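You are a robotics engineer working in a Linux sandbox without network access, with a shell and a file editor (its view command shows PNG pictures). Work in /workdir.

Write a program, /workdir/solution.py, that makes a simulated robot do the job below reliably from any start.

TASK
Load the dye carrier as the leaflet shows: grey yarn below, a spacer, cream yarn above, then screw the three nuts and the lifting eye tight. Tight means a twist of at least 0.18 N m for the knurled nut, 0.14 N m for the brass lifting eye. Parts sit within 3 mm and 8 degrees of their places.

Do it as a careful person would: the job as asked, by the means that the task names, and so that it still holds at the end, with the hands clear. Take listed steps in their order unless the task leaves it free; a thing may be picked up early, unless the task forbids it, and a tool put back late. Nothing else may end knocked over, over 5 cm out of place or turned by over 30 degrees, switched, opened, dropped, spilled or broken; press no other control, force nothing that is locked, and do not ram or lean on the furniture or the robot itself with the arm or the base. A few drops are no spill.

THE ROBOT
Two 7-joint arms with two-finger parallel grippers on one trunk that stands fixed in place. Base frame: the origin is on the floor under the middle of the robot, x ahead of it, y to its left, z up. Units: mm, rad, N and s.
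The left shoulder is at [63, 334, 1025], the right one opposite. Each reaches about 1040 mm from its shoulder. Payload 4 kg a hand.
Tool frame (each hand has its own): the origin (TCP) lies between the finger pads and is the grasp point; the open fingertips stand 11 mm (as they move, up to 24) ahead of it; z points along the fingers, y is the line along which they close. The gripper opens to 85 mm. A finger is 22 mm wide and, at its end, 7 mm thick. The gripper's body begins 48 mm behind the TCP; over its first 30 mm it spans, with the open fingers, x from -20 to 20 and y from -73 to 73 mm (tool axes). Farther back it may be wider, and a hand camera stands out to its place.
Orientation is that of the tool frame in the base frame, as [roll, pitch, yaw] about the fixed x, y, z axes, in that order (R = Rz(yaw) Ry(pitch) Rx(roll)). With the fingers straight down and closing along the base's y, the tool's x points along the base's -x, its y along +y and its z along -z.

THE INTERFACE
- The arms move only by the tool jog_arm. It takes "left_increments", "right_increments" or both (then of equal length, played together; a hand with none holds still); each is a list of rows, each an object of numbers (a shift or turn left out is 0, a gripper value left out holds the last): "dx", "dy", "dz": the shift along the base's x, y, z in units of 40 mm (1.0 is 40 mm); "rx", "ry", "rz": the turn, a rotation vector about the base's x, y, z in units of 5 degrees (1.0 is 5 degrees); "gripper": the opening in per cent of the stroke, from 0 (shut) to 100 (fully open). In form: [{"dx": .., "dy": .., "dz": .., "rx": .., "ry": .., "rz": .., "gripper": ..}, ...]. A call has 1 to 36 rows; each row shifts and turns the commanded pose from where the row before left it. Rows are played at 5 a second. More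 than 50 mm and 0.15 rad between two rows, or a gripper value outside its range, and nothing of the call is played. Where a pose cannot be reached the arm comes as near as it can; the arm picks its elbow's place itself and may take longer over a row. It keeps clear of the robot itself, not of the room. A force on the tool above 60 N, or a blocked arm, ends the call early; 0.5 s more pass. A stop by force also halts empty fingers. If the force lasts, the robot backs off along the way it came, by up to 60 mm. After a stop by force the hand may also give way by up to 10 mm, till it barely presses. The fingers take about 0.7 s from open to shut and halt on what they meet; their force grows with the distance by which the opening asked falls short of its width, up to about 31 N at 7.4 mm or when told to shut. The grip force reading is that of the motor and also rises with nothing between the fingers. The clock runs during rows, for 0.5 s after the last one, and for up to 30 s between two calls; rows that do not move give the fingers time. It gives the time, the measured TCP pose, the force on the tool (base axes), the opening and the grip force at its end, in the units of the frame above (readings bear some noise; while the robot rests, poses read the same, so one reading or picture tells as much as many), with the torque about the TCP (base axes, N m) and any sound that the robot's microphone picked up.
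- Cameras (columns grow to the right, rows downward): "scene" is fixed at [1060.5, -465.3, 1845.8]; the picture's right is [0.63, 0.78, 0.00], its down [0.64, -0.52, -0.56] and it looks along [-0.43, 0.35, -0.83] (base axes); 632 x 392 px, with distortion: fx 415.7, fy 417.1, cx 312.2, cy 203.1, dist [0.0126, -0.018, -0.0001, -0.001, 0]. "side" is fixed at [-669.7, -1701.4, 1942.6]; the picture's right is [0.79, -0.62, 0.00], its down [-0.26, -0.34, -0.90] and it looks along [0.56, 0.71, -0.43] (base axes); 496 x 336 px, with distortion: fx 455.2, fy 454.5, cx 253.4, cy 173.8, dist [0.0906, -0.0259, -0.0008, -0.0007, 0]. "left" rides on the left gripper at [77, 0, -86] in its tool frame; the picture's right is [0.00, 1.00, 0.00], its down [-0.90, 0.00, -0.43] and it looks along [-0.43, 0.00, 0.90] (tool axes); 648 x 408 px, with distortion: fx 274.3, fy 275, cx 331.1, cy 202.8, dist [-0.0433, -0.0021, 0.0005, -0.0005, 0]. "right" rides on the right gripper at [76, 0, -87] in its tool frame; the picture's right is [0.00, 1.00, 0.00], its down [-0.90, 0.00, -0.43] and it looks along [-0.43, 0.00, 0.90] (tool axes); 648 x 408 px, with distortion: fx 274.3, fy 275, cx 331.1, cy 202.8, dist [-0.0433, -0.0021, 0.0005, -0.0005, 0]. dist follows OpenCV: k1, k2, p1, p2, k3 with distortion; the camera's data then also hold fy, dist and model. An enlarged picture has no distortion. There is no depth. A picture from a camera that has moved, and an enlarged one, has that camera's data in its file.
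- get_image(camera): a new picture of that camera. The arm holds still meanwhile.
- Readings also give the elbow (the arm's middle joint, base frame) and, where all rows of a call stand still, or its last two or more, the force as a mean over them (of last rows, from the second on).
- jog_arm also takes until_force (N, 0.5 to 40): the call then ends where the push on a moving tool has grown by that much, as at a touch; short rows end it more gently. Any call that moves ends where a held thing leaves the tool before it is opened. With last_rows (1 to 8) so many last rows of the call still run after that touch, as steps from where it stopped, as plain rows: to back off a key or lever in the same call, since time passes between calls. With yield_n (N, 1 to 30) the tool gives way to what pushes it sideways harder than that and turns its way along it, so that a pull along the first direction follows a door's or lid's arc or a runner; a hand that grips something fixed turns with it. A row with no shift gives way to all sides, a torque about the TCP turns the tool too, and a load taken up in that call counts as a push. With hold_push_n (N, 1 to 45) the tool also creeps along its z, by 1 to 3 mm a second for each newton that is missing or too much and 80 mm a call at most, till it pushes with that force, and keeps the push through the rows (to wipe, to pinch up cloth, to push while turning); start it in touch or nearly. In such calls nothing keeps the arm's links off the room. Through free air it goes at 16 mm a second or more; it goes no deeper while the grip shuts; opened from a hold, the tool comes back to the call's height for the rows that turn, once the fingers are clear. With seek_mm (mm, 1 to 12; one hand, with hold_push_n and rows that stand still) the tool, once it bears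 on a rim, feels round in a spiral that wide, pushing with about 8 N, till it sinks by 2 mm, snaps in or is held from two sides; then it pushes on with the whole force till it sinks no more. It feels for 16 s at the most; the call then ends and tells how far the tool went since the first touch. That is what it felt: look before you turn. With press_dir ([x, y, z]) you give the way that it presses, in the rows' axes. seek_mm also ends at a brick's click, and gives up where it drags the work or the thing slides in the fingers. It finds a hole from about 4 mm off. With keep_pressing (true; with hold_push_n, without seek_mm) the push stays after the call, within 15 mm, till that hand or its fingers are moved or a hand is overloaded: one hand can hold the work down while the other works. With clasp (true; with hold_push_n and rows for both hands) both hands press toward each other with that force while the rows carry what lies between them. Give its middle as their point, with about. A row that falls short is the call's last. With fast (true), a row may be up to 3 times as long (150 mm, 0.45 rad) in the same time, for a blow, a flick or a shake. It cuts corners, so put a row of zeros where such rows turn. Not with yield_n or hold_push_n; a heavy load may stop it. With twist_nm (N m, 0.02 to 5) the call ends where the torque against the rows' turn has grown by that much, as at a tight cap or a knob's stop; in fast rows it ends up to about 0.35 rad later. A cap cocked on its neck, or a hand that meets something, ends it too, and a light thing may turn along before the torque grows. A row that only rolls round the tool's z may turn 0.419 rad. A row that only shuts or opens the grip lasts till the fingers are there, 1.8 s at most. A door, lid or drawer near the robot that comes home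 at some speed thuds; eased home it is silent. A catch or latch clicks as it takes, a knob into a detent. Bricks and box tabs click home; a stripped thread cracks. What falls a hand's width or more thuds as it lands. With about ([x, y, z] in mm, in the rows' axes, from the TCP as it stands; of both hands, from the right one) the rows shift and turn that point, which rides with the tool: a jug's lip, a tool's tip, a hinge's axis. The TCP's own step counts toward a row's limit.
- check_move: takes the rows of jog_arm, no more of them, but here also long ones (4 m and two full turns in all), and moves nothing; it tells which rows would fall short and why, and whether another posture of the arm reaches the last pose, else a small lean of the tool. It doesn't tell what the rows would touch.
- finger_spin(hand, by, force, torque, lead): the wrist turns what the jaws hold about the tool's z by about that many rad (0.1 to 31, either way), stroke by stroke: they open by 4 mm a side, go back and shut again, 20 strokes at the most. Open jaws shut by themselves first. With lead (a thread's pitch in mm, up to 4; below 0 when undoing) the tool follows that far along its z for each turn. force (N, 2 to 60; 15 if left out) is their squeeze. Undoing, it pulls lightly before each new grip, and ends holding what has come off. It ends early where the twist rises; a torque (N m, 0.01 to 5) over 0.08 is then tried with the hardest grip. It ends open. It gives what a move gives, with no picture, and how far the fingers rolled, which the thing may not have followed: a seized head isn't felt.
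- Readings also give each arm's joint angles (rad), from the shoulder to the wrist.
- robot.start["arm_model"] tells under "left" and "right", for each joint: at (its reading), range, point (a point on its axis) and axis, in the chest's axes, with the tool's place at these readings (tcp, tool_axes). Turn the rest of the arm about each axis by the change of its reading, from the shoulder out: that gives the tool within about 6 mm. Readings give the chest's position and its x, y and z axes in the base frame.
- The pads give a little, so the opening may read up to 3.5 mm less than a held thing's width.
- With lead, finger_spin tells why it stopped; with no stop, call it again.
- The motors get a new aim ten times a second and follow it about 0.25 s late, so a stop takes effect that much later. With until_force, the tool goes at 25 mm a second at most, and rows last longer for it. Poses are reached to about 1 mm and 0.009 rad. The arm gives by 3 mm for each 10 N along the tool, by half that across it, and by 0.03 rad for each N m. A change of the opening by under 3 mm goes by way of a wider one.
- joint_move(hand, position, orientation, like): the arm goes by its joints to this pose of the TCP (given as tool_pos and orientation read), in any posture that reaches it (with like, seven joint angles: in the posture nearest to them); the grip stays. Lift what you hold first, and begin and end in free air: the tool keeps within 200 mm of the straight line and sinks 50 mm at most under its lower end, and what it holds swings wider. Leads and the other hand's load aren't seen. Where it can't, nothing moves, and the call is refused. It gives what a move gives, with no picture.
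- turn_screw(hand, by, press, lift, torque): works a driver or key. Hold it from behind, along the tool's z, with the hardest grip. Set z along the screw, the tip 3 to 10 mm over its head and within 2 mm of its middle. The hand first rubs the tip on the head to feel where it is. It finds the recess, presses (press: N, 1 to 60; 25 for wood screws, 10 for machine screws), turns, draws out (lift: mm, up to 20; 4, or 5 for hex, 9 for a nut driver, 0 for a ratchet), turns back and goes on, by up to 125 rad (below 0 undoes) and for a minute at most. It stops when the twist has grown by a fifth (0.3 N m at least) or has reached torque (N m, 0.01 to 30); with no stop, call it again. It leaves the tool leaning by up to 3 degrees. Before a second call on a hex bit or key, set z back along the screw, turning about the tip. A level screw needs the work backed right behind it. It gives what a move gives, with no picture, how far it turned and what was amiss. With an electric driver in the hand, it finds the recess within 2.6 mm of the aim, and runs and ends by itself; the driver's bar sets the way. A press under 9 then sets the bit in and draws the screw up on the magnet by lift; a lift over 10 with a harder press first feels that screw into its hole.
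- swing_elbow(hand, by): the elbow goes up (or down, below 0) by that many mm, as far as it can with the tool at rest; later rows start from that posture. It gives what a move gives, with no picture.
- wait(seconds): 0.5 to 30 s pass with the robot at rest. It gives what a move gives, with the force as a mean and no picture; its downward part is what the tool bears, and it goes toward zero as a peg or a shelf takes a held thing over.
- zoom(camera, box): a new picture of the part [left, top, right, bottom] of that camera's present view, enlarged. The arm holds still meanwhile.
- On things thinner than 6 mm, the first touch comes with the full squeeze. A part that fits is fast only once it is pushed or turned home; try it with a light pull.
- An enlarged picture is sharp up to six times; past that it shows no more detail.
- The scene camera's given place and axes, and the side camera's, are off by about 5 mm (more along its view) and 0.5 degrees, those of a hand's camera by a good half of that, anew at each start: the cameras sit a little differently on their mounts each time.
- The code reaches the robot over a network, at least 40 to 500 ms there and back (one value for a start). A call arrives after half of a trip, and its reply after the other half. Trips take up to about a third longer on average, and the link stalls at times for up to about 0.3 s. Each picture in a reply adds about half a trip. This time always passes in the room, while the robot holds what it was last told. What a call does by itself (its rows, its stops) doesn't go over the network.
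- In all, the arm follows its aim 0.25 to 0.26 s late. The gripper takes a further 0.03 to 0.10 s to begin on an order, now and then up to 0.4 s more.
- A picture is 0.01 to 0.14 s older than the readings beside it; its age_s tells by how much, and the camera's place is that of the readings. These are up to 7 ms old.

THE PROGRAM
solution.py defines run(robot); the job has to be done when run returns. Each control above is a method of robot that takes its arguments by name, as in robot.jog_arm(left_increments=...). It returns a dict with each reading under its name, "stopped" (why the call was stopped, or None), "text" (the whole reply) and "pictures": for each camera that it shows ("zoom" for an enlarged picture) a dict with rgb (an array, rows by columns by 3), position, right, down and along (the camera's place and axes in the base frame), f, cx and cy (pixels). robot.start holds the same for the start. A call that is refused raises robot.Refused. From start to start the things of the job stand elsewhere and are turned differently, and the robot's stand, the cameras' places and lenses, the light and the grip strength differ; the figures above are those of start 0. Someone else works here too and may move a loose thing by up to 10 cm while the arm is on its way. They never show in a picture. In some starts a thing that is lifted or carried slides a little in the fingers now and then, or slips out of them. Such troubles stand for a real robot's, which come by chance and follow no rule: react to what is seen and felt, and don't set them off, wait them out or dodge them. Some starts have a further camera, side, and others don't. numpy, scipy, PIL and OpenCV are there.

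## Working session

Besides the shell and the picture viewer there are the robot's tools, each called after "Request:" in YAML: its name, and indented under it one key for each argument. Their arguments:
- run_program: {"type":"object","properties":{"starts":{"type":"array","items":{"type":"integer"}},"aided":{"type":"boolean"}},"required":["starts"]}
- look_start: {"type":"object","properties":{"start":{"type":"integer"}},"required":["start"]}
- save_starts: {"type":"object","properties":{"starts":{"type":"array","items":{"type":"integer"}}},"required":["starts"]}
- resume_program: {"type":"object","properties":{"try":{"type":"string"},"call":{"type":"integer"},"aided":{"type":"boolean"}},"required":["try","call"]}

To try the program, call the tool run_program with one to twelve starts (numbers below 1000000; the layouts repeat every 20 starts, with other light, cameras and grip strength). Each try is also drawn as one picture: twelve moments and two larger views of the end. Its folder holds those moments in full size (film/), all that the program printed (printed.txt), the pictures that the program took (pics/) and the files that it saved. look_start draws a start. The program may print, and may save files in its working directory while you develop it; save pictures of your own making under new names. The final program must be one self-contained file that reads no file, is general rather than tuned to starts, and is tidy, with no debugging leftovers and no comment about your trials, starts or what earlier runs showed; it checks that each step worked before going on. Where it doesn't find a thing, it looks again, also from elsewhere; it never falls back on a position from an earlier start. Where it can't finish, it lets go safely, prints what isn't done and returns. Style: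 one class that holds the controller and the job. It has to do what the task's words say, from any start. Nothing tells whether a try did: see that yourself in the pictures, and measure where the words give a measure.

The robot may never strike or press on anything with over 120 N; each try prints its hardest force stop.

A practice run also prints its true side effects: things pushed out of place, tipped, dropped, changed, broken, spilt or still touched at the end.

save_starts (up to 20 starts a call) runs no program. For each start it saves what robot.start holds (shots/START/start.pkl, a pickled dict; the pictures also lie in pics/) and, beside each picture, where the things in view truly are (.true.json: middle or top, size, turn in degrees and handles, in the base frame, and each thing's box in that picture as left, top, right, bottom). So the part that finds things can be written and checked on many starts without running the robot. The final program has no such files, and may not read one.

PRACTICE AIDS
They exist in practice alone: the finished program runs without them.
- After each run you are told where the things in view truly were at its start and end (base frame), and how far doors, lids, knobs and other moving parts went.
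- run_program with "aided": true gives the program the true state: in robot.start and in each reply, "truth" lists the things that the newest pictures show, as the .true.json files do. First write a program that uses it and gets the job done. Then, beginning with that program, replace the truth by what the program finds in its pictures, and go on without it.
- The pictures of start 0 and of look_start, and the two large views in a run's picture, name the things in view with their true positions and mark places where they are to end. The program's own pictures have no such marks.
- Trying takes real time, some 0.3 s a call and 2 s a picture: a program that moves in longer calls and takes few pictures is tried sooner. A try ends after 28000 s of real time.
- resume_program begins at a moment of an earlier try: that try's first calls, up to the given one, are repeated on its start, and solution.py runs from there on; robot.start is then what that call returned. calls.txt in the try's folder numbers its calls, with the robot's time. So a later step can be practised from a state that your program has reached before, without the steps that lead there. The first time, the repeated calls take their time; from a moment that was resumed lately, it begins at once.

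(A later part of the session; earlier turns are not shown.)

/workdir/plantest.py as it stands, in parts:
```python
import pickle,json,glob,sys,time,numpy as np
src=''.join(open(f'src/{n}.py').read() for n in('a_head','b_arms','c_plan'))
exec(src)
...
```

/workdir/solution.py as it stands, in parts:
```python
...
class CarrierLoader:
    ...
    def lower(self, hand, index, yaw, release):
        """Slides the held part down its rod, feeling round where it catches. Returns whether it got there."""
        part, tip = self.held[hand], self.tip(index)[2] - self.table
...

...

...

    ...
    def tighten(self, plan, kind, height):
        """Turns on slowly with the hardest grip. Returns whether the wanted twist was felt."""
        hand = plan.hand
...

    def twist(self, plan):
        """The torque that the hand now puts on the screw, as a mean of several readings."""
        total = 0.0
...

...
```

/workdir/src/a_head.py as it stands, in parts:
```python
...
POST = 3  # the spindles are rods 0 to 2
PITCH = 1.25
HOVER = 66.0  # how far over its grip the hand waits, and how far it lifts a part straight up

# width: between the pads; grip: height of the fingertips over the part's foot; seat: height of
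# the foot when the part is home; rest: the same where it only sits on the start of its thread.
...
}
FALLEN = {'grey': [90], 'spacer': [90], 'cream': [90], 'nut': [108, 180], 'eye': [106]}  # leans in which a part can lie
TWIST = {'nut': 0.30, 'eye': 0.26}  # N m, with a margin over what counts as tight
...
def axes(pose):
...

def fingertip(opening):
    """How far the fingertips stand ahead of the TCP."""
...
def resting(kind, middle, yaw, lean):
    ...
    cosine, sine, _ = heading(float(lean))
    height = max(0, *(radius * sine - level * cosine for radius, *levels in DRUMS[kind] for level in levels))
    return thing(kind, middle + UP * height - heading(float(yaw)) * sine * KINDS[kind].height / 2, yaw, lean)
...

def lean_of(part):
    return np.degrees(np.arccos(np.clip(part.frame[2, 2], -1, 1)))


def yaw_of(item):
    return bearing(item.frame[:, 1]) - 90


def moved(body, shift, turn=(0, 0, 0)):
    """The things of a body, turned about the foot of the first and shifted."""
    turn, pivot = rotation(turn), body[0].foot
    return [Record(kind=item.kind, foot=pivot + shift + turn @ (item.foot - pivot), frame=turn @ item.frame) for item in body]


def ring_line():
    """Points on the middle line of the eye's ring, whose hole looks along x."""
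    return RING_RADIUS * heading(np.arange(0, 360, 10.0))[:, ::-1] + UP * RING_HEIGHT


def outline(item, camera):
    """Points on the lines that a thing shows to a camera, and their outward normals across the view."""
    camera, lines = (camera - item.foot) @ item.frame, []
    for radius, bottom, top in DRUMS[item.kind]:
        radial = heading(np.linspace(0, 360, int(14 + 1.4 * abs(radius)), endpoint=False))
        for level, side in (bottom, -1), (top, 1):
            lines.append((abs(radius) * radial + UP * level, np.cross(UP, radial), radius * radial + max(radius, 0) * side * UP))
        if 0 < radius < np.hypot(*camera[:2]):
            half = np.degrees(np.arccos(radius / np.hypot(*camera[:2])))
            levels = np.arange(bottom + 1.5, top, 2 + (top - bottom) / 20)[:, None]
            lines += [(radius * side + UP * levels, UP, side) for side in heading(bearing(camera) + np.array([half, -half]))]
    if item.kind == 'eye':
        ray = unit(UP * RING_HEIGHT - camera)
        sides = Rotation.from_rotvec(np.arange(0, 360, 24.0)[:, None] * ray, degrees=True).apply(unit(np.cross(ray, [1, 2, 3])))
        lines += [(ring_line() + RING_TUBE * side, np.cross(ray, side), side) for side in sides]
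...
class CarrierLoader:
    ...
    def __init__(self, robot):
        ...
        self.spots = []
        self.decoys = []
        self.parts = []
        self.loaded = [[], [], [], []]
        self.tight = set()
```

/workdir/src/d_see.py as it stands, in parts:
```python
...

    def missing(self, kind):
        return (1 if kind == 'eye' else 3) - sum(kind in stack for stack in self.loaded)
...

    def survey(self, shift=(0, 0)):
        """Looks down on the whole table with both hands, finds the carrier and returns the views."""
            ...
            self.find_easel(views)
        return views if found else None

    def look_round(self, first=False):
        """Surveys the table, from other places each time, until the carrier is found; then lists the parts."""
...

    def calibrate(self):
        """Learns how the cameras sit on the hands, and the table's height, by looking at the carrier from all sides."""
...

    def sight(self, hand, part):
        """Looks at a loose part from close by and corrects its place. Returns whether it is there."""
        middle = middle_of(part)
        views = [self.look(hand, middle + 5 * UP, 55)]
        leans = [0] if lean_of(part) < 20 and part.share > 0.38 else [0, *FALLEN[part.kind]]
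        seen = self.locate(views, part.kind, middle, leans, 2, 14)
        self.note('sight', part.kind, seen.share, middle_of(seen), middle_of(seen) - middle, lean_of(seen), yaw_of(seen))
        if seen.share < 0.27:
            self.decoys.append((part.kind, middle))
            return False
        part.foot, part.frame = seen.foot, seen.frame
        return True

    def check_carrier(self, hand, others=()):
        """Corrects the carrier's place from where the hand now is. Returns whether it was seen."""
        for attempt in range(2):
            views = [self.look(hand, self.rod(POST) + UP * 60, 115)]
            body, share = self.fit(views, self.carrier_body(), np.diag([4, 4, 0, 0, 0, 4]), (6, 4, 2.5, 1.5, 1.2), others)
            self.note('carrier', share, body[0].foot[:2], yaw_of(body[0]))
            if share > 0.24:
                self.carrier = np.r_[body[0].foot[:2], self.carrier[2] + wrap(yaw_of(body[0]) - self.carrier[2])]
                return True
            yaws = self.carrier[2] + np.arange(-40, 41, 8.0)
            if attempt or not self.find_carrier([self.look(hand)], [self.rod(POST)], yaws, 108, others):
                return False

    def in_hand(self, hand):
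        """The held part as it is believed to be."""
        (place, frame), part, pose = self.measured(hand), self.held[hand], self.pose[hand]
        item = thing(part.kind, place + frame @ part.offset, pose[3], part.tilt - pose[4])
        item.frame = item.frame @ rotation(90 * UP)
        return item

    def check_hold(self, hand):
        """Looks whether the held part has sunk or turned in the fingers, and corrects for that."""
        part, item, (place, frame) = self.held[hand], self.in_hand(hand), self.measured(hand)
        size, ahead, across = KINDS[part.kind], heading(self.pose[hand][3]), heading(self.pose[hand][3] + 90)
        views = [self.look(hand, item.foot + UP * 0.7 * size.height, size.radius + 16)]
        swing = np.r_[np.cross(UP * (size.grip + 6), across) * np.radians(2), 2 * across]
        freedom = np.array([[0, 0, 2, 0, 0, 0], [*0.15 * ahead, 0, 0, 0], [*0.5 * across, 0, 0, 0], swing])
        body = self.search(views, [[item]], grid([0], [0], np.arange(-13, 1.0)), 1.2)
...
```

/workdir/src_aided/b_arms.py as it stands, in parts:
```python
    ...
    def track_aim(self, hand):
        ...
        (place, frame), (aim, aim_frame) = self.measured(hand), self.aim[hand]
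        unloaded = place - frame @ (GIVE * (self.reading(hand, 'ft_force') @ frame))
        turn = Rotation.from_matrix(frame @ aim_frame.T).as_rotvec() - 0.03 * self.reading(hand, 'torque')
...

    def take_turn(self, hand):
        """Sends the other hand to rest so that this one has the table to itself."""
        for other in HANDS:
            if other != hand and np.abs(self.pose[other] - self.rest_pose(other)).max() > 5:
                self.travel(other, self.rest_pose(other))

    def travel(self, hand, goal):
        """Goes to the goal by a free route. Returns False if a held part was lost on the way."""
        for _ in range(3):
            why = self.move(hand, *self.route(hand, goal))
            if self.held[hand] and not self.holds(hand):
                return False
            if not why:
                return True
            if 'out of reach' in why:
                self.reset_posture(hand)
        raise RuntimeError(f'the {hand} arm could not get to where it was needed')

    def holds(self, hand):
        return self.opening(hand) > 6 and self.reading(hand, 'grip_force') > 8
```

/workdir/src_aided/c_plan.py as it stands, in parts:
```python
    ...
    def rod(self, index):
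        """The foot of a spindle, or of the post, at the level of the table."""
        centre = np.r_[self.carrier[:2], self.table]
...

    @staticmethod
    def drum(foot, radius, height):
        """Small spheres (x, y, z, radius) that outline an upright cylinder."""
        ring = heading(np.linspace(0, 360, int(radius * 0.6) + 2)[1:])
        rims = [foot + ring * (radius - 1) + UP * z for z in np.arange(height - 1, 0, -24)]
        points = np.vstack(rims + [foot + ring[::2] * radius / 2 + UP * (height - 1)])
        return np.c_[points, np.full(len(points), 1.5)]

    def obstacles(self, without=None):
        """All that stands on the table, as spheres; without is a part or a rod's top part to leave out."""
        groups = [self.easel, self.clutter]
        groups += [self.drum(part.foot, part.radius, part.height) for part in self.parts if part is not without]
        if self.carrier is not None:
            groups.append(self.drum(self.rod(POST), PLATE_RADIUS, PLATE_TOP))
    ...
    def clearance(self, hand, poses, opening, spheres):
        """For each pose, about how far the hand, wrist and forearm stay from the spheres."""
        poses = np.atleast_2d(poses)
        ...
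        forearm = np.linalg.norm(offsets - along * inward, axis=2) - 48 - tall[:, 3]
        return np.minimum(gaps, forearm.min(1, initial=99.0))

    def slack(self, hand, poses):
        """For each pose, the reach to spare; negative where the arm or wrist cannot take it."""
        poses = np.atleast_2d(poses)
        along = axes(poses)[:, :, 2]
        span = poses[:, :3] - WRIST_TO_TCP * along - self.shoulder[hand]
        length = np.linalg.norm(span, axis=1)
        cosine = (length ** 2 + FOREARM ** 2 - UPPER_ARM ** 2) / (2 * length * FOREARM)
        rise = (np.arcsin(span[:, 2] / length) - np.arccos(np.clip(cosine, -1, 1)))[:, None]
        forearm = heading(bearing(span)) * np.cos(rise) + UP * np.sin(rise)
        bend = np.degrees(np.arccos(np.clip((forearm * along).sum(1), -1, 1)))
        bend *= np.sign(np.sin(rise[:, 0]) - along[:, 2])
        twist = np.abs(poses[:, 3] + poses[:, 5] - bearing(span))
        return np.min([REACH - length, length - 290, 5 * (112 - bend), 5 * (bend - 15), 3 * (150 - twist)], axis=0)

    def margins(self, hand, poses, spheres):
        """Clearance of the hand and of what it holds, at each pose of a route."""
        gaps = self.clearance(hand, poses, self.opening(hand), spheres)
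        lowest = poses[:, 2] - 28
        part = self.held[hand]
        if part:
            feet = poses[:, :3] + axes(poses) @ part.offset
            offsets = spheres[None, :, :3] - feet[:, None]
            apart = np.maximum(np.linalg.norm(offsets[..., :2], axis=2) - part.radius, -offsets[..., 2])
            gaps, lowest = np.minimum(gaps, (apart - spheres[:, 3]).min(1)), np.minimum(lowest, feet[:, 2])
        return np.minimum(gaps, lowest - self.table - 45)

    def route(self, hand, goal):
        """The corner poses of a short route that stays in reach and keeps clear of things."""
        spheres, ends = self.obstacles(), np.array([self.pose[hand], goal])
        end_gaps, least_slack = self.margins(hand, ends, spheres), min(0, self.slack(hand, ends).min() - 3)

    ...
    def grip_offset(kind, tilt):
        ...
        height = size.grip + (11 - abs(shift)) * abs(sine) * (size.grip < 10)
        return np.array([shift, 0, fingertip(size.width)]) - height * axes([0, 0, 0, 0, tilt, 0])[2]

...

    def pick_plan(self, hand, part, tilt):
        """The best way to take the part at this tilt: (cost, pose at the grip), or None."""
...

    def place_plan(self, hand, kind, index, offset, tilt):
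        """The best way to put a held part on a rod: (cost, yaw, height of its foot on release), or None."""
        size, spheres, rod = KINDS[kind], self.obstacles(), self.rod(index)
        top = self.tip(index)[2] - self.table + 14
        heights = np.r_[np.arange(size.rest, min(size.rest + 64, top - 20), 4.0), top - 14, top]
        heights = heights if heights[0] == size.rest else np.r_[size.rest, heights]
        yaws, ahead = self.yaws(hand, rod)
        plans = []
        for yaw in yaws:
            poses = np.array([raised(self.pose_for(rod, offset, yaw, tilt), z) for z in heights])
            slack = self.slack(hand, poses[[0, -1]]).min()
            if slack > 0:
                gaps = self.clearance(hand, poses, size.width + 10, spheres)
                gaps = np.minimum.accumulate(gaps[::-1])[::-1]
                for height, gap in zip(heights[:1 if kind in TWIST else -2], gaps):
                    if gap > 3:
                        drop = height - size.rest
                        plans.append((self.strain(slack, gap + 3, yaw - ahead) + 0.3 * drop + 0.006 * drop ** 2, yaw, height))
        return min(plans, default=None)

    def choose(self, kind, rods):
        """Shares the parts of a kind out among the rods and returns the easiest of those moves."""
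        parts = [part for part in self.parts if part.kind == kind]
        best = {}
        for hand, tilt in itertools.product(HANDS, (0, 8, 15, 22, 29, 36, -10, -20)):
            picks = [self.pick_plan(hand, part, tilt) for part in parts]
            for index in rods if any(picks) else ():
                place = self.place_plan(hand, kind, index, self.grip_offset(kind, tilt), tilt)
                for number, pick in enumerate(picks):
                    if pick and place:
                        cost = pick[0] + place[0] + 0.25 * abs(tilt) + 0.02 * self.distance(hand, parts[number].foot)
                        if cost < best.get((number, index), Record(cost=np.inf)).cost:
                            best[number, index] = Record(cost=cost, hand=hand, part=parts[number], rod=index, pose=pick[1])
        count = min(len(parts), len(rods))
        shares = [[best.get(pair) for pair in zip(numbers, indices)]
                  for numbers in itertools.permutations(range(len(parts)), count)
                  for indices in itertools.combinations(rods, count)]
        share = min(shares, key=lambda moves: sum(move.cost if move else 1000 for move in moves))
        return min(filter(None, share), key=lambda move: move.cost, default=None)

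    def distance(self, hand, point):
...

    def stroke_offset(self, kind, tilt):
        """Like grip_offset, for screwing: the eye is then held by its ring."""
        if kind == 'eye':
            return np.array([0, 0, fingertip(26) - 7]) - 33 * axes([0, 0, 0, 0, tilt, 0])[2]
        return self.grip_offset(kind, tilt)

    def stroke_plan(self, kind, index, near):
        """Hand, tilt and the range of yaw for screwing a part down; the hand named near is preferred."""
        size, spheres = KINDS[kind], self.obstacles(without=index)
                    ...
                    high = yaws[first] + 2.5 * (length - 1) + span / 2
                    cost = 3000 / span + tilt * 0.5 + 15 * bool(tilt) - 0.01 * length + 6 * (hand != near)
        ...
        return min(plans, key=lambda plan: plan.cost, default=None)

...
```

```bash
cd /workdir; python3 - <<'EOF'
import re
def sub(path, old, new, count=1):
    s=open(path).read(); assert s.count(old)>=1,(path,old); open(path,'w').write(s.replace(old,new,count))
A='src/a_head.py'
s=open(A).read()
i=s.index('# width: between the pads'); j=s.index('FALLEN =')
s=s[:i]+'''# width: between the pads; grip: height of the fingertips over a standing part's foot; waist: how
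# far from its foot a lying part is gripped; seat: height of the foot when the part is home;
# rest: the same where it only sits on the start of its thread.
KINDS = {
    'grey': Record(name='grey yarn', radius=25.5, height=48, width=51, grip=32, waist=24, seat=24, rest=24),
    'spacer': Record(name='spacer', radius=19, height=12, width=38, grip=2.5, waist=6, seat=72, rest=72),
    'cream': Record(name='cream yarn', radius=25.5, height=48, width=51, grip=32, waist=24, seat=84, rest=84),
    'nut': Record(name='nut', radius=19, height=18, width=29, grip=6, waist=3, seat=132, rest=139.4),
    'eye': Record(name='lifting eye', radius=17, height=50, width=26, grip=5, waist=8, seat=166.5, rest=174),
}
STACKS = [['grey', 'spacer', 'cream', 'nut']] * 3 + [['eye']]
'''+s[j:]
open(A,'w').write(s)
sub(A,"radius * sine - level * cosine","radius * abs(sine) - level * cosine")
sub(A,'''def lean_of(part):
    return np.degrees(np.arccos(np.clip(part.frame[2, 2], -1, 1)))


def yaw_of(item):
    return bearing(item.frame[:, 1]) - 90
''','''def yaw_of(item):
    return bearing(item.frame[:, 1]) - 90


def lying(part):
    return part.frame[2, 2] < 0.9


def width_of(part):
    return 2 * KINDS['nut'].radius if part.kind == 'nut' and lying(part) else KINDS[part.kind].width


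def askew(part, yaw):
    """How far a hand at this yaw has to turn to be square to the part."""
    if abs(part.frame[2, 2]) < 0.9:
        return wrap(yaw_of(part) - yaw, 180)
    return wrap(yaw_of(part) + 90 - yaw, 180) if part.kind == 'eye' else 0.0


def upright_at(part, pose):
    """The tilt at which the hand would hold the part upright, having gripped it in this pose."""
    lean = np.degrees(np.arctan2(part.frame[:, 2] @ heading(pose[3]), part.frame[2, 2]))
    return 15 + wrap(pose[4] + lean - 15, 360 if part.kind in TWIST else 180)


def vertical(tilt):
    """The way up, in the axes of a tilted tool."""
    return axes([0, 0, 0, 0, tilt, 0])[2]
''')
sub(A,"        self.decoys = []\n","        self.doubts = []\n")
sub(A,"        self.loaded = [[], [], [], []]\n","        self.loaded = [[] for _ in STACKS]\n")

B='src/b_arms.py'
sub(B,'''    def take_turn(self, hand):
        """Sends the other hand to rest so that this one has the table to itself."""
        for other in HANDS:
            if other != hand and np.abs(self.pose[other] - self.rest_pose(other)).max() > 5:
                self.travel(other, self.rest_pose(other))
''','''    def at_rest(self, hand):
        return np.abs(self.pose[hand] - self.rest_pose(hand)).max() < 5

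    def take_turn(self, hand):
        """Sends the other hand to rest so that this one has the table to itself."""
        for other in HANDS:
            if other != hand and not self.at_rest(other):
                self.travel(other, self.rest_pose(other))
''')
sub(B,'''        """Goes to the goal by a free route. Returns False if a held part was lost on the way."""
        for _ in range(3):
            why = self.move(hand, *self.route(hand, goal))
            if self.held[hand] and not self.holds(hand):
                return False
            if not why:
                return True
            if 'out of reach' in why:
                self.reset_posture(hand)
        raise RuntimeError(f'the {hand} arm could not get to where it was needed')
''','''        """Goes to the goal by a free route; it stops short where a held part is lost."""
        for _ in range(3):
            why = self.move(hand, *self.route(hand, goal))
            if not why or (self.held[hand] and not self.holds(hand)):
                return
            self.reset_posture(hand)
            if 'out of reach' not in why:
                break
        raise RuntimeError(f'the {hand} arm could not get to where it was needed')
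''')

C='src/c_plan.py'
sub(C,'''        groups = [self.easel, self.clutter]
        groups += [self.drum(part.foot, part.radius, part.height) for part in self.parts if part is not without]
''','''        groups = [self.easel]
        for part in self.parts:
            size = KINDS[part.kind]
            if part is not without and lying(part):
                groups.append(self.drum(self.surface(middle_of(part)), np.hypot(size.radius, size.height / 2), 2 * size.radius))
            elif part is not without:
                groups.append(self.drum(part.foot, size.radius, size.height))
''')
sub(C,'''about how far the hand, wrist and forearm stay from the spheres."""''','''about how far the hand, wrist and forearm stay from the spheres and the table."""''')
sub(C,'''        return np.minimum(gaps, forearm.min(1, initial=99.0))
''','''        corners = poses[:, 2:3] + frames[:, 2] @ np.array([[-53, 0, -80], [100, 0, -80]]).T
        return np.min([gaps, forearm.min(1, initial=99.0), corners.min(1) - self.table], axis=0)
''')
s=open(C).read()
i=s.index('    def slack('); j=s.index('    def route(')
s=s[:i]+'''    def slack(self, hand, poses):
        """For each pose, the reach to spare; negative where the arm or wrist cannot take it."""
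        poses = np.atleast_2d(poses)
        frames = axes(poses)
        along = frames[:, :, 2]
        span = poses[:, :3] - WRIST_TO_TCP * along - self.shoulder[hand]
        length = np.linalg.norm(span, axis=1)
        cosine = (length ** 2 + FOREARM ** 2 - UPPER_ARM ** 2) / (2 * length * FOREARM)
        rise = (np.arcsin(span[:, 2] / length) - np.arccos(np.clip(cosine, -1, 1)))[:, None]
        forearm, sideways = heading(bearing(span)) * np.cos(rise) + UP * np.sin(rise), heading(bearing(span) + 90)
        bend = np.degrees(np.arccos(np.clip((forearm * along).sum(1), -1, 1)))
        swivel = np.degrees(np.arctan2(np.abs((along * sideways).sum(1)), (along * np.cross(sideways, forearm)).sum(1)))
        twist = np.maximum(np.abs(poses[:, 3] + poses[:, 5] - bearing(span)), np.abs(bearing((forearm[:, None] @ frames)[:, 0])))
        return np.min([REACH - length, length - 290, 5 * (112 - bend), 5 * (bend - 15),
                       3 * (45 + bend - swivel), 3 * (150 - twist)], axis=0)

    def margins(self, hand, poses, spheres):
        """Clearance of the hand and of what it holds, at each pose of a route."""
        gaps = self.clearance(hand, poses, self.opening(hand), spheres)
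        lowest, part = poses[:, 2] - 28, self.held[hand]
        for level in (0, KINDS[part.kind].height) if part else ():
            radius = KINDS[part.kind].radius
            ends = poses[:, :3] + axes(poses) @ (part.offset + level * vertical(part.tilt))
            ends[:, 2] -= radius * np.abs(heading(part.tilt - poses[:, 4])[:, 1])
            offsets = spheres[None, :, :3] - ends[:, None]
            away = np.maximum(np.linalg.norm(offsets[..., :2], axis=2) - radius, -offsets[..., 2])
            gaps, lowest = np.minimum(gaps, (away - spheres[:, 3]).min(1)), np.minimum(lowest, ends[:, 2])
        return np.minimum(gaps, lowest - self.table - 45)

'''+s[j:]
i=s.index('    def pick_plan('); j=s.index('    def place_plan(')
s=s[:i]+'''    def grip_pose(self, part, yaw, tilt):
        """The pose in which the fingers close on a part that stands or lies."""
        if not lying(part):
            return self.pose_for(part.foot, self.grip_offset(part.kind, tilt), yaw, tilt)
        waist, (sine, _, cosine) = part.foot + part.frame[:, 2] * KINDS[part.kind].waist, np.abs(vertical(tilt))
        depth = min(10, (waist[2] - self.surface(waist)[2] - 2.5 - 11 * sine) / cosine)
        return self.pose_for(waist, np.array([0, 0, fingertip(width_of(part)) - depth]), yaw + askew(part, yaw), tilt)

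    def pick_plan(self, hand, part, tilt):
        """The best way to take the part at this tilt, or None. A lying part is taken so that it can be stood up."""
        spheres, (yaws, ahead) = self.obstacles(without=part), self.yaws(hand, part.foot)
        plans = []
        for yaw in yaws[[abs(askew(part, yaw)) < 25 for yaw in yaws]]:
            pose = self.grip_pose(part, yaw, tilt)
            poses = np.array([raised(pose, z) for z in (0, 20, 40, HOVER)])
            slack = self.slack(hand, poses).min()
            if slack > 0:
                gap = self.clearance(hand, poses, width_of(part) + 16, spheres).min()
                cost = self.strain(slack, gap, yaw - ahead) + 0.3 * abs(askew(part, pose[3])) + 0.25 * abs(tilt)
                cost += max(0, abs(upright_at(part, pose) - 20) - 35) + 0.02 * apart(part.foot, self.shoulder[hand])
                if gap > 2:
                    plans.append(Record(cost=cost, hand=hand, part=part, pose=pose))
        return cheapest(plans)

'''+s[j:]
i=s.index('    def place_plan('); j=s.index('    def stroke_offset(')
s=s[:i]+'''    def place_plan(self, hand, kind, index, offset, tilt):
        """The best way to put a held part on a rod, with the height of its foot on release; or None."""
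        size, spheres, rod = KINDS[kind], self.obstacles(), self.rod(index)
        top = self.tip(index)[2] - self.table + 14
        heights = np.r_[size.rest, np.arange(size.rest + 4, min(size.rest + 64, top - 20), 4.0), top - 14, top]
        yaws, ahead = self.yaws(hand, rod)
        plans = []
        for yaw in yaws:
            poses = np.array([raised(self.pose_for(rod, offset, yaw, tilt), z) for z in heights])
            slack = self.slack(hand, poses[[0, -1]]).min()
            if slack > 0:
                gaps = self.clearance(hand, poses, size.width + 10, spheres)
                gaps = np.minimum.accumulate(gaps[::-1])[::-1]
                for height, gap in zip(heights[:-2], gaps):
                    if gap > 3:
                        drop = height - size.rest
                        cost = self.strain(slack, gap + 3, yaw - ahead) + 0.3 * drop + 0.006 * drop ** 2
                        plans.append(Record(cost=cost, yaw=yaw, release=height))
        return cheapest(plans)

    def load_plan(self, kind, rods):
        """Shares the standing parts of a kind out among the rods and returns the easiest of those moves, or None."""
        parts = [part for part in self.parts if part.kind == kind and not lying(part)]
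        moves = {pair: [] for pair in itertools.product(range(len(parts)), rods)}
        for hand, tilt in itertools.product(HANDS, (0, 8, 15, 22, 29, 36, -10, -20)):
            picks = [self.pick_plan(hand, part, tilt) for part in parts]
            for index in rods if any(picks) else ():
                place = self.place_plan(hand, kind, index, self.grip_offset(kind, tilt), tilt)
                for number, pick in enumerate(picks):
                    if pick and place:
                        moves[number, index].append(Record(**vars(pick) | {'cost': pick.cost + place.cost, 'rod': index}))
        count = min(len(parts), len(rods))
        shares = [[cheapest(moves[pair]) for pair in zip(numbers, indices)]
                  for numbers in itertools.permutations(range(len(parts)), count)
                  for indices in itertools.combinations(rods, count)]
        return cheapest(min(shares, key=lambda share: sum(move.cost if move else 1000 for move in share)))

    def shift_plan(self, kind):
        """The best way to take any loose part of a kind, only to put it down again; or None."""
        parts = [part for part in self.parts if part.kind == kind]
        return cheapest(self.pick_plan(*choice) for choice in itertools.product(HANDS, parts, range(-35, 56, 5)))

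    def down_plan(self, hand):
        """The best way to stand the held part on a free spot, as upright as the arm can hold it; or None."""
        part, spheres, plans = self.held[hand], self.obstacles(), []
        size, spots = KINDS[part.kind], []
        for spot in self.spots:
            room = np.linalg.norm(spheres[:, :2] - spot[:2], axis=1).min() - size.radius
            if room > 12:
                cost = 0.03 * apart(spot, self.shoulder[hand]) + 0.3 * max(0, 50 - room) + self.random.uniform(0, 5)
                spots.append(Record(cost=cost, place=spot))
        for spot in sorted(spots, key=lambda spot: spot.cost)[:15]:
            yaws, ahead = self.yaws(hand, spot.place, 20)
            for yaw, tilt in itertools.product(yaws, {np.clip(part.tilt, -more, 30 + more) for more in (0, 10, 20, 28, 35)}):
                pose = self.pose_for(resting(part.kind, spot.place, yaw, part.tilt - tilt).foot, part.offset, yaw, tilt)
                poses = np.array([raised(pose, z) for z in (0, 30, HOVER)])
                slack = self.slack(hand, poses).min()
                if slack > 0:
                    gap = self.clearance(hand, poses, width_of(part) + 22, spheres).min()
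                    if gap > 6:
                        plans.append(Record(cost=spot.cost + self.strain(slack, gap, yaw - ahead) + abs(part.tilt - tilt), pose=pose))
        return cheapest(plans)

'''+s[j:]
i=s.index('    @staticmethod\n    def easel_spheres(')
s=s[:i]+'''    @staticmethod
    def easel_spheres(easel):
        """The leaflet's stand: a board that leans back over a flat base, with ribs behind it."""
        front, points = -EASEL.half_depth, []
        for side in np.linspace(-EASEL.half_width, EASEL.half_width, 22):
            points += [(front + EASEL.lean * share, side, EASEL.height * share) for share in np.linspace(0, 1, 17)]
            points += [(depth, side, -3) for depth in np.linspace(front, -front, 10) if abs(side) > 200 or depth > 90]
            points += [(-front - 70 * share, side, 210 * share) for share in np.linspace(0, 1, 9) if 100 < abs(side) < 145]
        return np.c_[np.array(points) @ easel.frame.T + easel.foot, np.full(len(points), 7.0)]

'''
open(C,'w').write(s)
sub(C,"height * axes([0, 0, 0, 0, tilt, 0])[2]","height * vertical(tilt)")
sub(C,"33 * axes([0, 0, 0, 0, tilt, 0])[2]","RING_HEIGHT * vertical(tilt)")
sub(C,'''    def stroke_plan(self, kind, index, near):
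        """Hand, tilt and the range of yaw for screwing a part down; the hand named near is preferred."""''','''    def stroke_plan(self, kind, index):
        """The best hand, tilt and range of yaw for screwing a part down, or None."""''')
sub(C,"6 * (hand != near)","6 * self.at_rest(hand)")
sub(C,'''plans.append(Record(cost=cost, hand=hand, tilt=tilt, high=high, low=high - span))
        return min(plans, key=lambda plan: plan.cost, default=None)''','''plans.append(Record(cost=cost, kind=kind, hand=hand, tilt=tilt, high=high, low=high - span))
        return cheapest(plans)''')
sub(C,'''    def viewpoint(self, hand, point, distance, tilt, roll=0.0, yaw=None):
        """A free pose near the one asked for, with the point in front of the fingers."""
        yaw = bearing(point - self.shoulder[hand]) if yaw is None else yaw
''','''    def viewpoint(self, hand, point, distance, tilt, roll=0.0):
        """A free pose near the one asked for, with the point in front of the fingers; or None."""
        yaw = bearing(point - self.shoulder[hand])
''')
sub(A,'''def fingertip(opening):''','''def cheapest(plans):
    return min(filter(None, plans), key=lambda plan: plan.cost, default=None)


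def fingertip(opening):''')

D='src/d_see.py'
s=open(D).read()
i=s.index('    def missing('); j=s.index('    def survey(')
s=s[:i]+'''    def open_rods(self, kind):
        """The rods that still lack a part of this kind."""
        return [index for index, stack in enumerate(STACKS) if kind in stack and kind not in self.loaded[index]]

    def find_parts(self, views):
        """Lists the loose parts. Where more things look like a part than there are, it keeps the likeliest."""
        self.parts = []
        for kind in filter(self.open_rods, KINDS):
            size, wanted, found = KINDS[kind], len(self.open_rods(kind)), []
            places = self.blobs(views, kind, size.radius, 0.55 * size.height, 6)
            for leans, (rank, place) in itertools.product(([0], FALLEN[kind]), enumerate(places)):
                sure = [part for part in found + self.parts if part.share > 0.38]
                if leans[0] and sum(part.kind == kind for part in sure) >= wanted:
                    break
                if all(apart(place, middle_of(part)) > 25 for part in sure):
                    part = self.locate(self.best_views(views, place), kind, place, leans, 3, 12)
                    if part.share > 0.24 and min(apart(middle_of(part), self.rod(index)) for index in range(4)) > 16:
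                        part.share -= sum(doubt for other, spot, doubt in self.doubts if other == kind and apart(place, spot) < 20)
                        part.share -= 0.01 * rank + 0.1 * (apart(place, (550, -100)) > 620)
                        found.append(part)
            self.note('found', kind, [(*middle_of(p)[:2].round().tolist(), round(float(p.frame[2, 2]), 1), round(float(p.share), 2)) for p in found])
            for part in sorted(found, key=lambda part: -part.share):
                if all(apart(middle_of(part), middle_of(other)) > 25 for other in self.parts):
                    if sum(other.kind == kind for other in self.parts) < wanted:
                        self.parts.append(part)
                    elif not self.spots:
                        self.doubts.append((kind, middle_of(part), 0.12))

'''+s[j:]
i=s.index('    def look_round('); j=s.index('    def calibrate(')
s=s[:i]+'''    def look_round(self):
        """Surveys the table, from other places each time, and lists the loose parts."""
        first = self.carrier is None
        views = self.survey(self.random.uniform((-60, -70), (10, 70)) * bool(self.wood))
        if first:
            self.calibrate()
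        self.find_parts(views)
        if not self.spots:
            places = [self.surface(middle_of(part)) for part in self.parts]
            self.spots = [(one + other) / 2 for one, other in itertools.combinations_with_replacement(places, 2)]

'''+s[j:]
i=s.index('    def sight(')
s=s[:i]+'''    def sight(self, hand, part):
        """Looks at a loose part from close by and corrects its place."""
        middle = middle_of(part)
        leans = [0, *FALLEN[part.kind]] if lying(part) or part.share < 0.38 else [0]
        seen = self.locate([self.look(hand, middle + 5 * UP, 55)], part.kind, middle, leans, 2, 14)
        self.note('sight', part.kind, seen.share, middle_of(seen), middle_of(seen) - middle, seen.frame[2, 2], yaw_of(seen))
        if seen.share < 0.27:
            self.doubts.append((part.kind, middle, 0.25))
            raise RuntimeError(f'the {KINDS[part.kind].name} is not where it was seen')
        part.foot, part.frame = seen.foot, seen.frame

    def check_carrier(self, hand, others):
        """Corrects the carrier's place from where the hand now is. Returns whether it was seen."""
        for attempt in range(2):
            views = [self.look(hand, self.rod(POST) + UP * 60, 115)]
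            body, share = self.fit(views, self.carrier_body(), np.diag([4, 4, 0, 0, 0, 4]), (6, 4, 2.5, 1.5, 1.2), others)
            self.note('carrier', share, body[0].foot[:2], yaw_of(body[0]))
            if share > 0.21:
                self.carrier = np.r_[body[0].foot[:2], self.carrier[2] + wrap(yaw_of(body[0]) - self.carrier[2])]
                return True
            yaws = self.carrier[2] + np.arange(-40, 41, 8.0)
            if attempt or not self.find_carrier([self.look(hand)], [self.rod(POST)], yaws, 108, others):
                return False

    def in_hand(self, hand):
        """The held part as it is believed to be."""
        (place, frame), part, pose = self.measured(hand), self.held[hand], self.pose[hand]
        item = thing(part.kind, place + frame @ part.offset, pose[3], part.tilt - pose[4])
        item.frame = item.frame @ rotation(90 * UP)
        return item

    def check_hold(self, hand):
        """Looks whether the held part has sunk or turned in the fingers, and corrects for that."""
        part, item, (place, frame) = self.held[hand], self.in_hand(hand), self.measured(hand)
        size, ahead, across = KINDS[part.kind], heading(self.pose[hand][3]), heading(self.pose[hand][3] + 90)
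        views = [self.look(hand, item.foot + UP * 0.7 * size.height, size.radius + 16)]
        swing = np.r_[np.cross(UP * (size.grip + 6), across) * np.radians(2), 2 * across]
        freedom = np.array([[0, 0, 2, 0, 0, 0], [*0.15 * ahead, 0, 0, 0], [*0.5 * across, 0, 0, 0], swing])
        body = self.search(views, [[item]], grid([0], [0], np.arange(-13, 1.0)), 1.2)
        (seen,), share = self.fit(views, body, freedom, (4, 3, 2, 1.5, 1))
        sunk, lean = item.foot[2] - seen.foot[2], np.degrees(np.arcsin(seen.frame[:, 2] @ ahead))
        self.note('hold', share, sunk, lean, (seen.foot - item.foot) @ ahead)
        if share > 0.2 and abs(lean) > 3:
            part.offset, part.tilt = (seen.foot - place) @ frame * [1, 0, 1], self.pose[hand][4] + lean
        elif share > 0.2 and sunk > 3:
            part.offset = part.offset - sunk * UP @ frame

    def seen_on(self, hand, index):
        """Looks for the top part of a rod. Returns it, with the height of its foot over the table, or None."""
        kind = self.loaded[index][-1]
        size = KINDS[kind]
        self.check_carrier(hand, [thing(kind, self.rod(index) + UP * size.rest)])
        seat = self.rod(index) + UP * size.seat
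        others = [item for item in self.carrier_body() if item.kind != kind or np.linalg.norm(item.foot - seat) > 1]
        views = [self.look(hand, seat + UP * 0.8 * size.height, 50)]
        bodies = [[thing(kind, seat, yaw)] for yaw in (np.arange(0, 180, 10.0) if kind == 'eye' else [0.0])]
        body = self.search(views, bodies, grid([0], [0], np.arange(-1, self.tip(index)[2] - seat[2], 1.5)), 1.2, others)
        (part,), share = self.fit(views, body, np.diag([0.5, 0.5, 1, 0, 0, 5 * (kind == 'eye')]), (3, 2, 1.5, 1.2), others)
        part.height = part.foot[2] - self.table
        self.note('seen_on', kind, index, share, part.foot - seat, yaw_of(part))
        return part if share > (0.14 if kind == 'grey' else 0.24) else None

    def inspect(self, hand, index, highest):
        """Like seen_on, but looks again from the side where the part is not seen, or higher than it should be."""
        part = self.seen_on(hand, index)
        for tilt in 45, 25:
            if part and part.height < highest:
                break
            pose = self.viewpoint(hand, self.tip(index), 90, tilt)
            if pose is not None:
                self.travel(hand, pose)
                part = self.seen_on(hand, index) or part
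        if not part:
            raise RuntimeError(f'the {KINDS[self.loaded[index].pop()].name} is not on the carrier')
        return part

'''
open(D,'w').write(s)
sub(D,"    def survey(self, shift=(0, 0)):","    def survey(self, shift):")
sub(D,"        return views if found else None\n","        if not found:\n            raise RuntimeError('the carrier was not found')\n        return views\n")
EOF
cat > src/e_job.py <<'EOF'
    # ---------------------------------------------------------------- moving parts

    def take(self, plan):
        """Plans a move and checks its part from close by until the two agree, then picks the part up.

        Returns the move, or None if there is none.
        """
        for _ in range(5):
            move = plan()
            self.note('move', move and (move.part.kind, move.hand, getattr(move, 'rod', None), move.pose.round()))
            if not move:
                return None
            hand, part, upright = move.hand, move.part, upright_at(move.part, move.pose)
            self.take_turn(hand)
            self.grip(hand, width_of(part) + 22)
            self.travel(hand, raised(move.pose, HOVER))
            self.sight(hand, part)
            pose = self.grip_pose(part, *move.pose[3:5])
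            if np.abs(pose - move.pose).max() < 6 and abs(askew(part, pose[3])) < 30 and abs(upright_at(part, pose) - upright) < 10:
                self.pick(hand, part, pose)
                return move
        raise RuntimeError('the place of a part stays unsure')

    def pick(self, hand, part, pose):
        """Goes down on a part, grips it and lifts it."""
        width = width_of(part)
        self.grip(hand, width + 16)
        self.move(hand, raised(pose, HOVER - 15))
        self.move(hand, pose, until_force=5)
        if self.pose[hand][2] < pose[2] + 4 and abs(self.grip(hand, 0) - width) < 4.5:
            self.take_over(hand, part)
            self.parts = [other for other in self.parts if other is not part]
        else:
            self.grip(hand, width + 16)
        self.note('picked', self.opening(hand), self.pose[hand][2] - pose[2])
        self.move(hand, raised(pose, HOVER))
        if not (self.held[hand] and self.holds(hand)):
            raise RuntimeError(f'the {KINDS[part.kind].name} did not come up with the hand')

    def take_over(self, hand, part):
        """Notes how a part that has just been gripped sits in the fingers."""
        place, frame = self.measured(hand)
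        part.tilt = upright_at(part, self.pose[hand])
        part.offset = (middle_of(part) - place) @ frame * [1, 0, 1] - vertical(part.tilt) * KINDS[part.kind].height / 2
        self.held[hand] = part

    def set_down(self, hand):
        """Stands whatever the hand holds on a free spot of the table."""
        part = self.held[hand]
        if part and self.holds(hand):
            plan = self.down_plan(hand)
            self.note('down', part.tilt, plan and plan.pose.round())
            if not plan:
                raise RuntimeError(f'there is no room to put the {KINDS[part.kind].name} down')
            self.travel(hand, raised(plan.pose, HOVER))
            if self.holds(hand):
                self.move(hand, raised(plan.pose, -1), until_force=4)
                self.grip(hand, width_of(part) + 22)
                self.play(hand, [None] * 4)
                self.move(hand, raised(plan.pose, HOVER))
        self.held[hand] = None

    def foot_height(self, hand):
        return self.in_hand(hand).foot[2] - self.table

    def line_up(self, hand, index):
        """Brings the held part over a rod's tip and returns the plan for putting it on."""
        part = self.held[hand]
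        for _ in range(4):
            tip, offset, tilt = self.tip(index), part.offset, part.tilt
            plan = self.place_plan(hand, part.kind, index, offset, tilt)
            if not plan:
                break
            self.travel(hand, self.pose_for(tip + UP * 14, offset, plan.yaw, tilt))
            if not self.holds(hand):
                if apart(self.in_hand(hand).foot, tip) < 12:
                    return plan
                raise RuntimeError(f'the {KINDS[part.kind].name} slipped out of the fingers')
            self.check_hold(hand)
            if not self.check_carrier(hand, [self.in_hand(hand)]):
                break
            if np.linalg.norm(self.tip(index) - tip) + np.linalg.norm(part.offset - offset) < 4 and abs(part.tilt - tilt) < 3:
                return plan
        raise RuntimeError(f'the {KINDS[part.kind].name} could not be lined up with its rod')

    def lower(self, hand, index, plan):
        """Slides the held part down its rod, feeling round where it catches."""
        part, rod, tip = self.held[hand], self.rod(index), self.tip(index)[2] - self.table
        stages = [(plan.release - 4, 6, 4)] if part.kind in TWIST else [(tip - 12, 4, 4), (plan.release, 4, 12)]
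        pattern = [*1.8 * heading(np.arange(0, 360, 90.0)), *3.4 * heading(np.arange(45, 405, 60.0))]
        shift = np.zeros(3)

        def at(height):
            return self.pose_for(rod + shift + UP * height, part.offset, plan.yaw, part.tilt)

        if self.holds(hand) and self.foot_height(hand) > tip + 5:
            self.move(hand, at(tip + 5))
        for goal, tolerance, force in stages:
            while self.holds(hand) and self.foot_height(hand) > goal + tolerance:
                self.move(hand, at(goal), until_force=force)
                height, push = self.foot_height(hand), self.reading(hand, 'ft_force') * [1, 1, 0]
                self.note('lower', part.kind, round(height, 1), goal, shift.round(1), self.reading(hand, 'ft_force'), self.opening(hand))
                guided = height < tip - 25
                if height <= goal + tolerance or not self.holds(hand) or (guided and not pattern):
                    break
                if not pattern:
                    self.move(hand, raised(self.pose[hand], tip + 14 - height))
                    raise RuntimeError(f'the {KINDS[part.kind].name} does not go on its rod')
                step = pattern.pop(0)
                if guided:
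                    shift = (self.in_hand(hand).foot - rod) * [1, 1, 0] + 0.1 * push
                else:
                    shift = shift + 0.25 * push if np.linalg.norm(push) > 2.5 else step
                    self.move(hand, raised(self.pose[hand], 6), at(height + 6))

    def withdraw(self, hand, index):
        """Opens the fingers and goes straight up until they are over the rod's tip and the part on it."""
        size = KINDS[self.held[hand].kind]
        self.grip(hand, size.width + 10)
        self.held[hand] = None
        top = max(self.tip(index)[2], self.table + size.rest + size.height)
        self.move(hand, raised(self.pose[hand], max(0, top + 30 - self.pose[hand][2])))

    def put_on(self, hand, index):
        """Puts the held part on a rod. Where it is then seen to hang too high, the hand takes hold of it again."""
        part, plan = self.held[hand], self.line_up(hand, index)
        highest = KINDS[part.kind].rest + (4.5 if part.kind in TWIST else 8)
        for _ in range(3):
            self.lower(hand, index, plan)
            self.withdraw(hand, index)
            clear = self.pose[hand]
            self.loaded[index].append(part.kind)
            part = self.inspect(hand, index, highest)
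            if part.height < highest:
                return
            pose = self.grip_pose(part, plan.yaw, clear[4])
            self.travel(hand, raised(pose, max(25, clear[2] - pose[2])))
            self.move(hand, pose, until_force=5)
            self.grip(hand, 0)
            self.take_over(hand, part)
            self.loaded[index].pop()
        self.withdraw(hand, index)
        raise RuntimeError(f'the {KINDS[part.kind].name} does not go down on its rod')

    # ---------------------------------------------------------------- screwing

    def turn(self, plan, height, yaw, step, before=(), after=(), **options):
        """Turns the hand about the rod to the yaw, ending with the part's foot at the height.

        Returns whether the twist stopped it.
        """
        hand, offset = plan.hand, self.stroke_offset(plan.kind, plan.tilt)
        start = self.pose[hand]
        count = int(abs(yaw - start[3]) / step) + 1
        feet = np.linspace(start[:3] + axes(start) @ offset, plan.axis + UP * height, count + 1)[1:]
        poses = [self.pose_for(point, offset, angle, plan.tilt)
                 for point, angle in zip(feet, np.linspace(start[3], yaw, count + 1)[1:])]
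        why = self.play(hand, [*before, *poses, *after], **options)
        if self.holds(hand):
            place, frame = self.measured(hand)
            across = unit(frame[:, 1] * [1, 1, 0])
            plan.axis += 0.5 * across * ((place + frame @ offset - plan.axis) @ across)
            self.pose[hand][3] += wrap(bearing(-frame[:, 1]) - 90 - self.pose[hand][3]) if why else 0
        self.note('turn', round(self.pose[hand][3], 1), plan.axis[:2].round(1), self.reading(hand, 'ft_force'), self.reading(hand, 'torque'), self.opening(hand), self.reading(hand, 'grip_force'), (why or '')[20:70])
        return 'torque' in (why or '')

    def twist(self, plan):
        """The torque that the hand now puts on the screw, as a mean of several readings."""
        readings = []
        for _ in range(3):
            self.state = self.robot.wait(seconds=0.5)
            lever = (self.measured(plan.hand)[0] - plan.axis) / 1000
            readings.append(self.reading(plan.hand, 'torque')[2] + np.cross(lever, self.reading(plan.hand, 'ft_force'))[2])
        self.note('twist', np.round(readings, 2))
        return np.mean(readings)

    def tighten(self, plan, height):
        """Turns on slowly with the hardest grip. Returns whether the wanted twist was felt."""
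        if plan.kind == 'nut':
            self.turn(plan, height, plan.high, 22, before=[44], after=[None, 0], fast=True)
        end = max(plan.low, self.pose[plan.hand][3] - 60)
        return self.turn(plan, height, end, 1.7, twist_nm=max(0.1, TWIST[plan.kind] - self.twist(plan)))

    def run_down(self, plan, height, yaw):
        """Turns the part in strokes, from this height and yaw on. Returns whether it came tight."""
        hand, size, eye = plan.hand, KINDS[plan.kind], plan.kind == 'eye'
        low, squeeze = (plan.high - 90, 0) if eye else (plan.low, size.width - 6.0)
        tries = 0
        for _ in range(int(((height - size.seat) / PITCH + 3) * 360 / (plan.high - low))):
            self.turn(plan, height, yaw, 22, before=[44], after=[None, squeeze], fast=True)
            if tries > 4 or (not self.holds(hand) and self.opening(hand) < squeeze + 1.5):
                break
            if not eye:
                squeeze += np.clip((self.reading(hand, 'grip_force') - 19) / 8, -2, 2)
            lower = height - PITCH * (yaw - low) / 360
            fast = plan.tilt == 0 and lower > size.seat + 0.7
            stopped = self.turn(plan, lower - 0.3, low, 22 if fast else 8, twist_nm=0.15, fast=bool(fast))
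            height = max(size.seat, height - PITCH * (yaw - self.pose[hand][3]) / 360)
            if stopped and self.tighten(plan, height - 0.3) and self.tighten(plan, height - 0.3):
                return True
            tries += stopped
            yaw = plan.high - eye * ((plan.high - self.pose[hand][3] + 1) % 90 - 1)
        return False

    def screw(self, index):
        """Screws the top part of a rod tight and looks that it is down on its seat."""
        kind = self.loaded[index][-1]
        size, plan = KINDS[kind], self.stroke_plan(kind, index)
        self.note('screw', plan)
        if not plan:
            raise RuntimeError(f'there is no room to turn the {size.name}')
        hand, offset = plan.hand, self.stroke_offset(kind, plan.tilt)
        self.take_turn(hand)
        self.grip(hand, 44)
        self.travel(hand, self.pose_for(self.rod(index) + UP * (size.rest + 25), offset, plan.high, plan.tilt))
        part = self.inspect(hand, index, np.inf)
        height = size.rest if part.height > size.seat + 3 else max(size.seat, part.height)
        yaw = plan.high - (kind == 'eye') * ((plan.high - yaw_of(part)) % 90)
        plan.axis = self.rod(index)
        self.travel(hand, self.pose_for(plan.axis + UP * (size.rest + 25), offset, yaw, plan.tilt))
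        self.move(hand, self.pose_for(plan.axis + UP * height, offset, yaw, plan.tilt), until_force=5)
        tight = self.run_down(plan, height, yaw)
        self.note('screwed', tight)
        self.grip(hand, 44)
        self.move(hand, raised(self.pose[hand], 30))
        if not tight or self.inspect(hand, index, size.seat + 4.5).height > size.seat + 4.5:
            raise RuntimeError(f'the {size.name} did not come tight on its seat')
        self.tight.add(index)

    # ---------------------------------------------------------------- the job

    def undone(self):
        """What is still to do, in words."""
        steps = []
        for index, stack in enumerate(STACKS):
            rod = 'the post' if index == POST else f'spindle {index + 1}'
            steps += [f'put the {KINDS[kind].name} on {rod}' for kind in stack if kind not in self.loaded[index]]
            steps += [f'screw the {KINDS[stack[-1]].name} on {rod} tight'] * (index not in self.tight)
        return steps

    def advance(self):
        """Does the next step of the job."""
        for index, stack in enumerate(STACKS):
            if self.loaded[index] == stack and index not in self.tight:
                return self.screw(index)
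        kind = next(filter(self.open_rods, KINDS))
        move = self.take(lambda: self.load_plan(kind, self.open_rods(kind)))
        if move:
            return self.put_on(move.hand, move.rod)
        if self.take(lambda: self.shift_plan(kind)):
            raise RuntimeError(f'the {KINDS[kind].name} has to be stood up or moved first')
        raise RuntimeError(f'no {KINDS[kind].name} was found within reach')

    def start_afresh(self):
        """Empties the hands and looks over the table."""
        for hand in HANDS:
            if hand not in self.pose:
                self.reset_posture(hand)
            self.set_down(hand)
        self.look_round()

    def run(self):
        patience = PATIENCE
        while self.undone() and patience:
            try:
                self.start_afresh()
                while self.undone():
                    self.advance()
                    patience = PATIENCE
            except (RuntimeError, self.robot.Refused) as error:
                print(f'Setback: {error}.')
                self.note('SETBACK', error)
                patience -= 1
        for hand in self.pose:
            try:
                self.set_down(hand)
                self.travel(hand, self.rest_pose(hand))
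            except (RuntimeError, self.robot.Refused) as error:
                print(f'The {hand} hand could not be cleared: {error}.')
        print('Not done: ' + '; '.join(self.undone()) + '.' if self.undone() else 'The carrier is loaded and screwed tight.')


def run(robot):
    CarrierLoader(robot).run()
EOF
sed -i 's/^PITCH = 1.25$/PITCH = 1.25\nPATIENCE = 7  # setbacks in a row after which the job is given up/' src/a_head.py
cat > src/z_dev.py <<'EOF'


# ---- development only
import json as _json, sys as _sys, time as _time
np.set_printoptions(suppress=True, linewidth=250, precision=2)
CAP = 2000
class _Cap(BaseException): pass
def _note(self, *a):
    with open('log.txt', 'a') as f:
        print(self.state['time_s'], *[round(float(x), 2) if isinstance(x, (float, np.floating)) else x for x in a], file=f)
CarrierLoader.note = _note
class _Spy:
    def __init__(s, robot): s.r = robot; s.job = None
    def __getattr__(s, name):
        f = getattr(s.r, name)
        if name in ('start', 'Refused'): return f
        def call(**k):
            j = s.job
            if j.state['time_s'] > CAP: raise _Cap
            r = f(**k)
            if name in ('zoom', 'get_image'):
                h = k['camera']; p, R = j.measured(h); part = j.held[h]
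                with open('pics.jsonl', 'a') as o:
                    print(_json.dumps(dict(hand=h, tag=_sys._getframe(2).f_code.co_name, p=p.tolist(), R=R.tolist(), pose=j.pose[h].tolist(), opening=j.opening(h),
                        truth=[t for t in r.get('truth', []) if 'size' in t], loaded=j.loaded, t=j.state['time_s'], carrier=None if j.carrier is None else j.carrier.tolist(), table=float(j.table),
                        mount=j.mount[h].tolist(), wood=j.wood[h].tolist() if h in j.wood else None, held=part and [part.kind, part.offset.tolist(), float(part.tilt)])), file=o)
            elif r.get('stopped') and 'torque grew' not in r['stopped'] and 'until_force' not in k or 'out of reach' in r['text']:
                j.note('STOP', name, (r.get('stopped') or r['text'][r['text'].index('out of reach'):])[:200])
            return r
        return call
def run(robot):
    spy = _Spy(robot); spy.job = job = CarrierLoader(spy)
    try: job.run()
    except _Cap: print('CAP', job.undone())
    print('time', job.state['time_s'], 'cpu', round(_time.process_time()))
EOF
cat > build.sh <<'EOF'
#!/bin/bash
# build.sh dev [extra.py] | final
cd /workdir
cat src/a_head.py <(echo) src/b_arms.py src/c_plan.py src/d_fit.py src/d_see.py src/e_job.py | cat -s > /dev/null
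python3 - "$@" <<'PY'
import sys,re
s='\n\n'.join(open(f'src/{n}.py').read().rstrip('\n') for n in('a_head','b_arms','c_plan','d_fit','d_see','e_job'))+'\n'
if sys.argv[1]=='final': s=re.sub(r'^ *self\.note\(.*\n','',s,flags=re.M)
else: s+=open('src/z_dev.py').read()+''.join(open(f).read() for f in sys.argv[2:])
open('solution.py','w').write(s); compile(s,'solution.py','exec'); print(len(s.splitlines()),'lines')
PY
EOF
chmod +x build.sh; ./build.sh dev; python3 --version; python3 -m pyflakes solution.py 2>&1 | head
```

```text
1337 lines
Python 3.13.15
python3.13: No module named pyflakes
```

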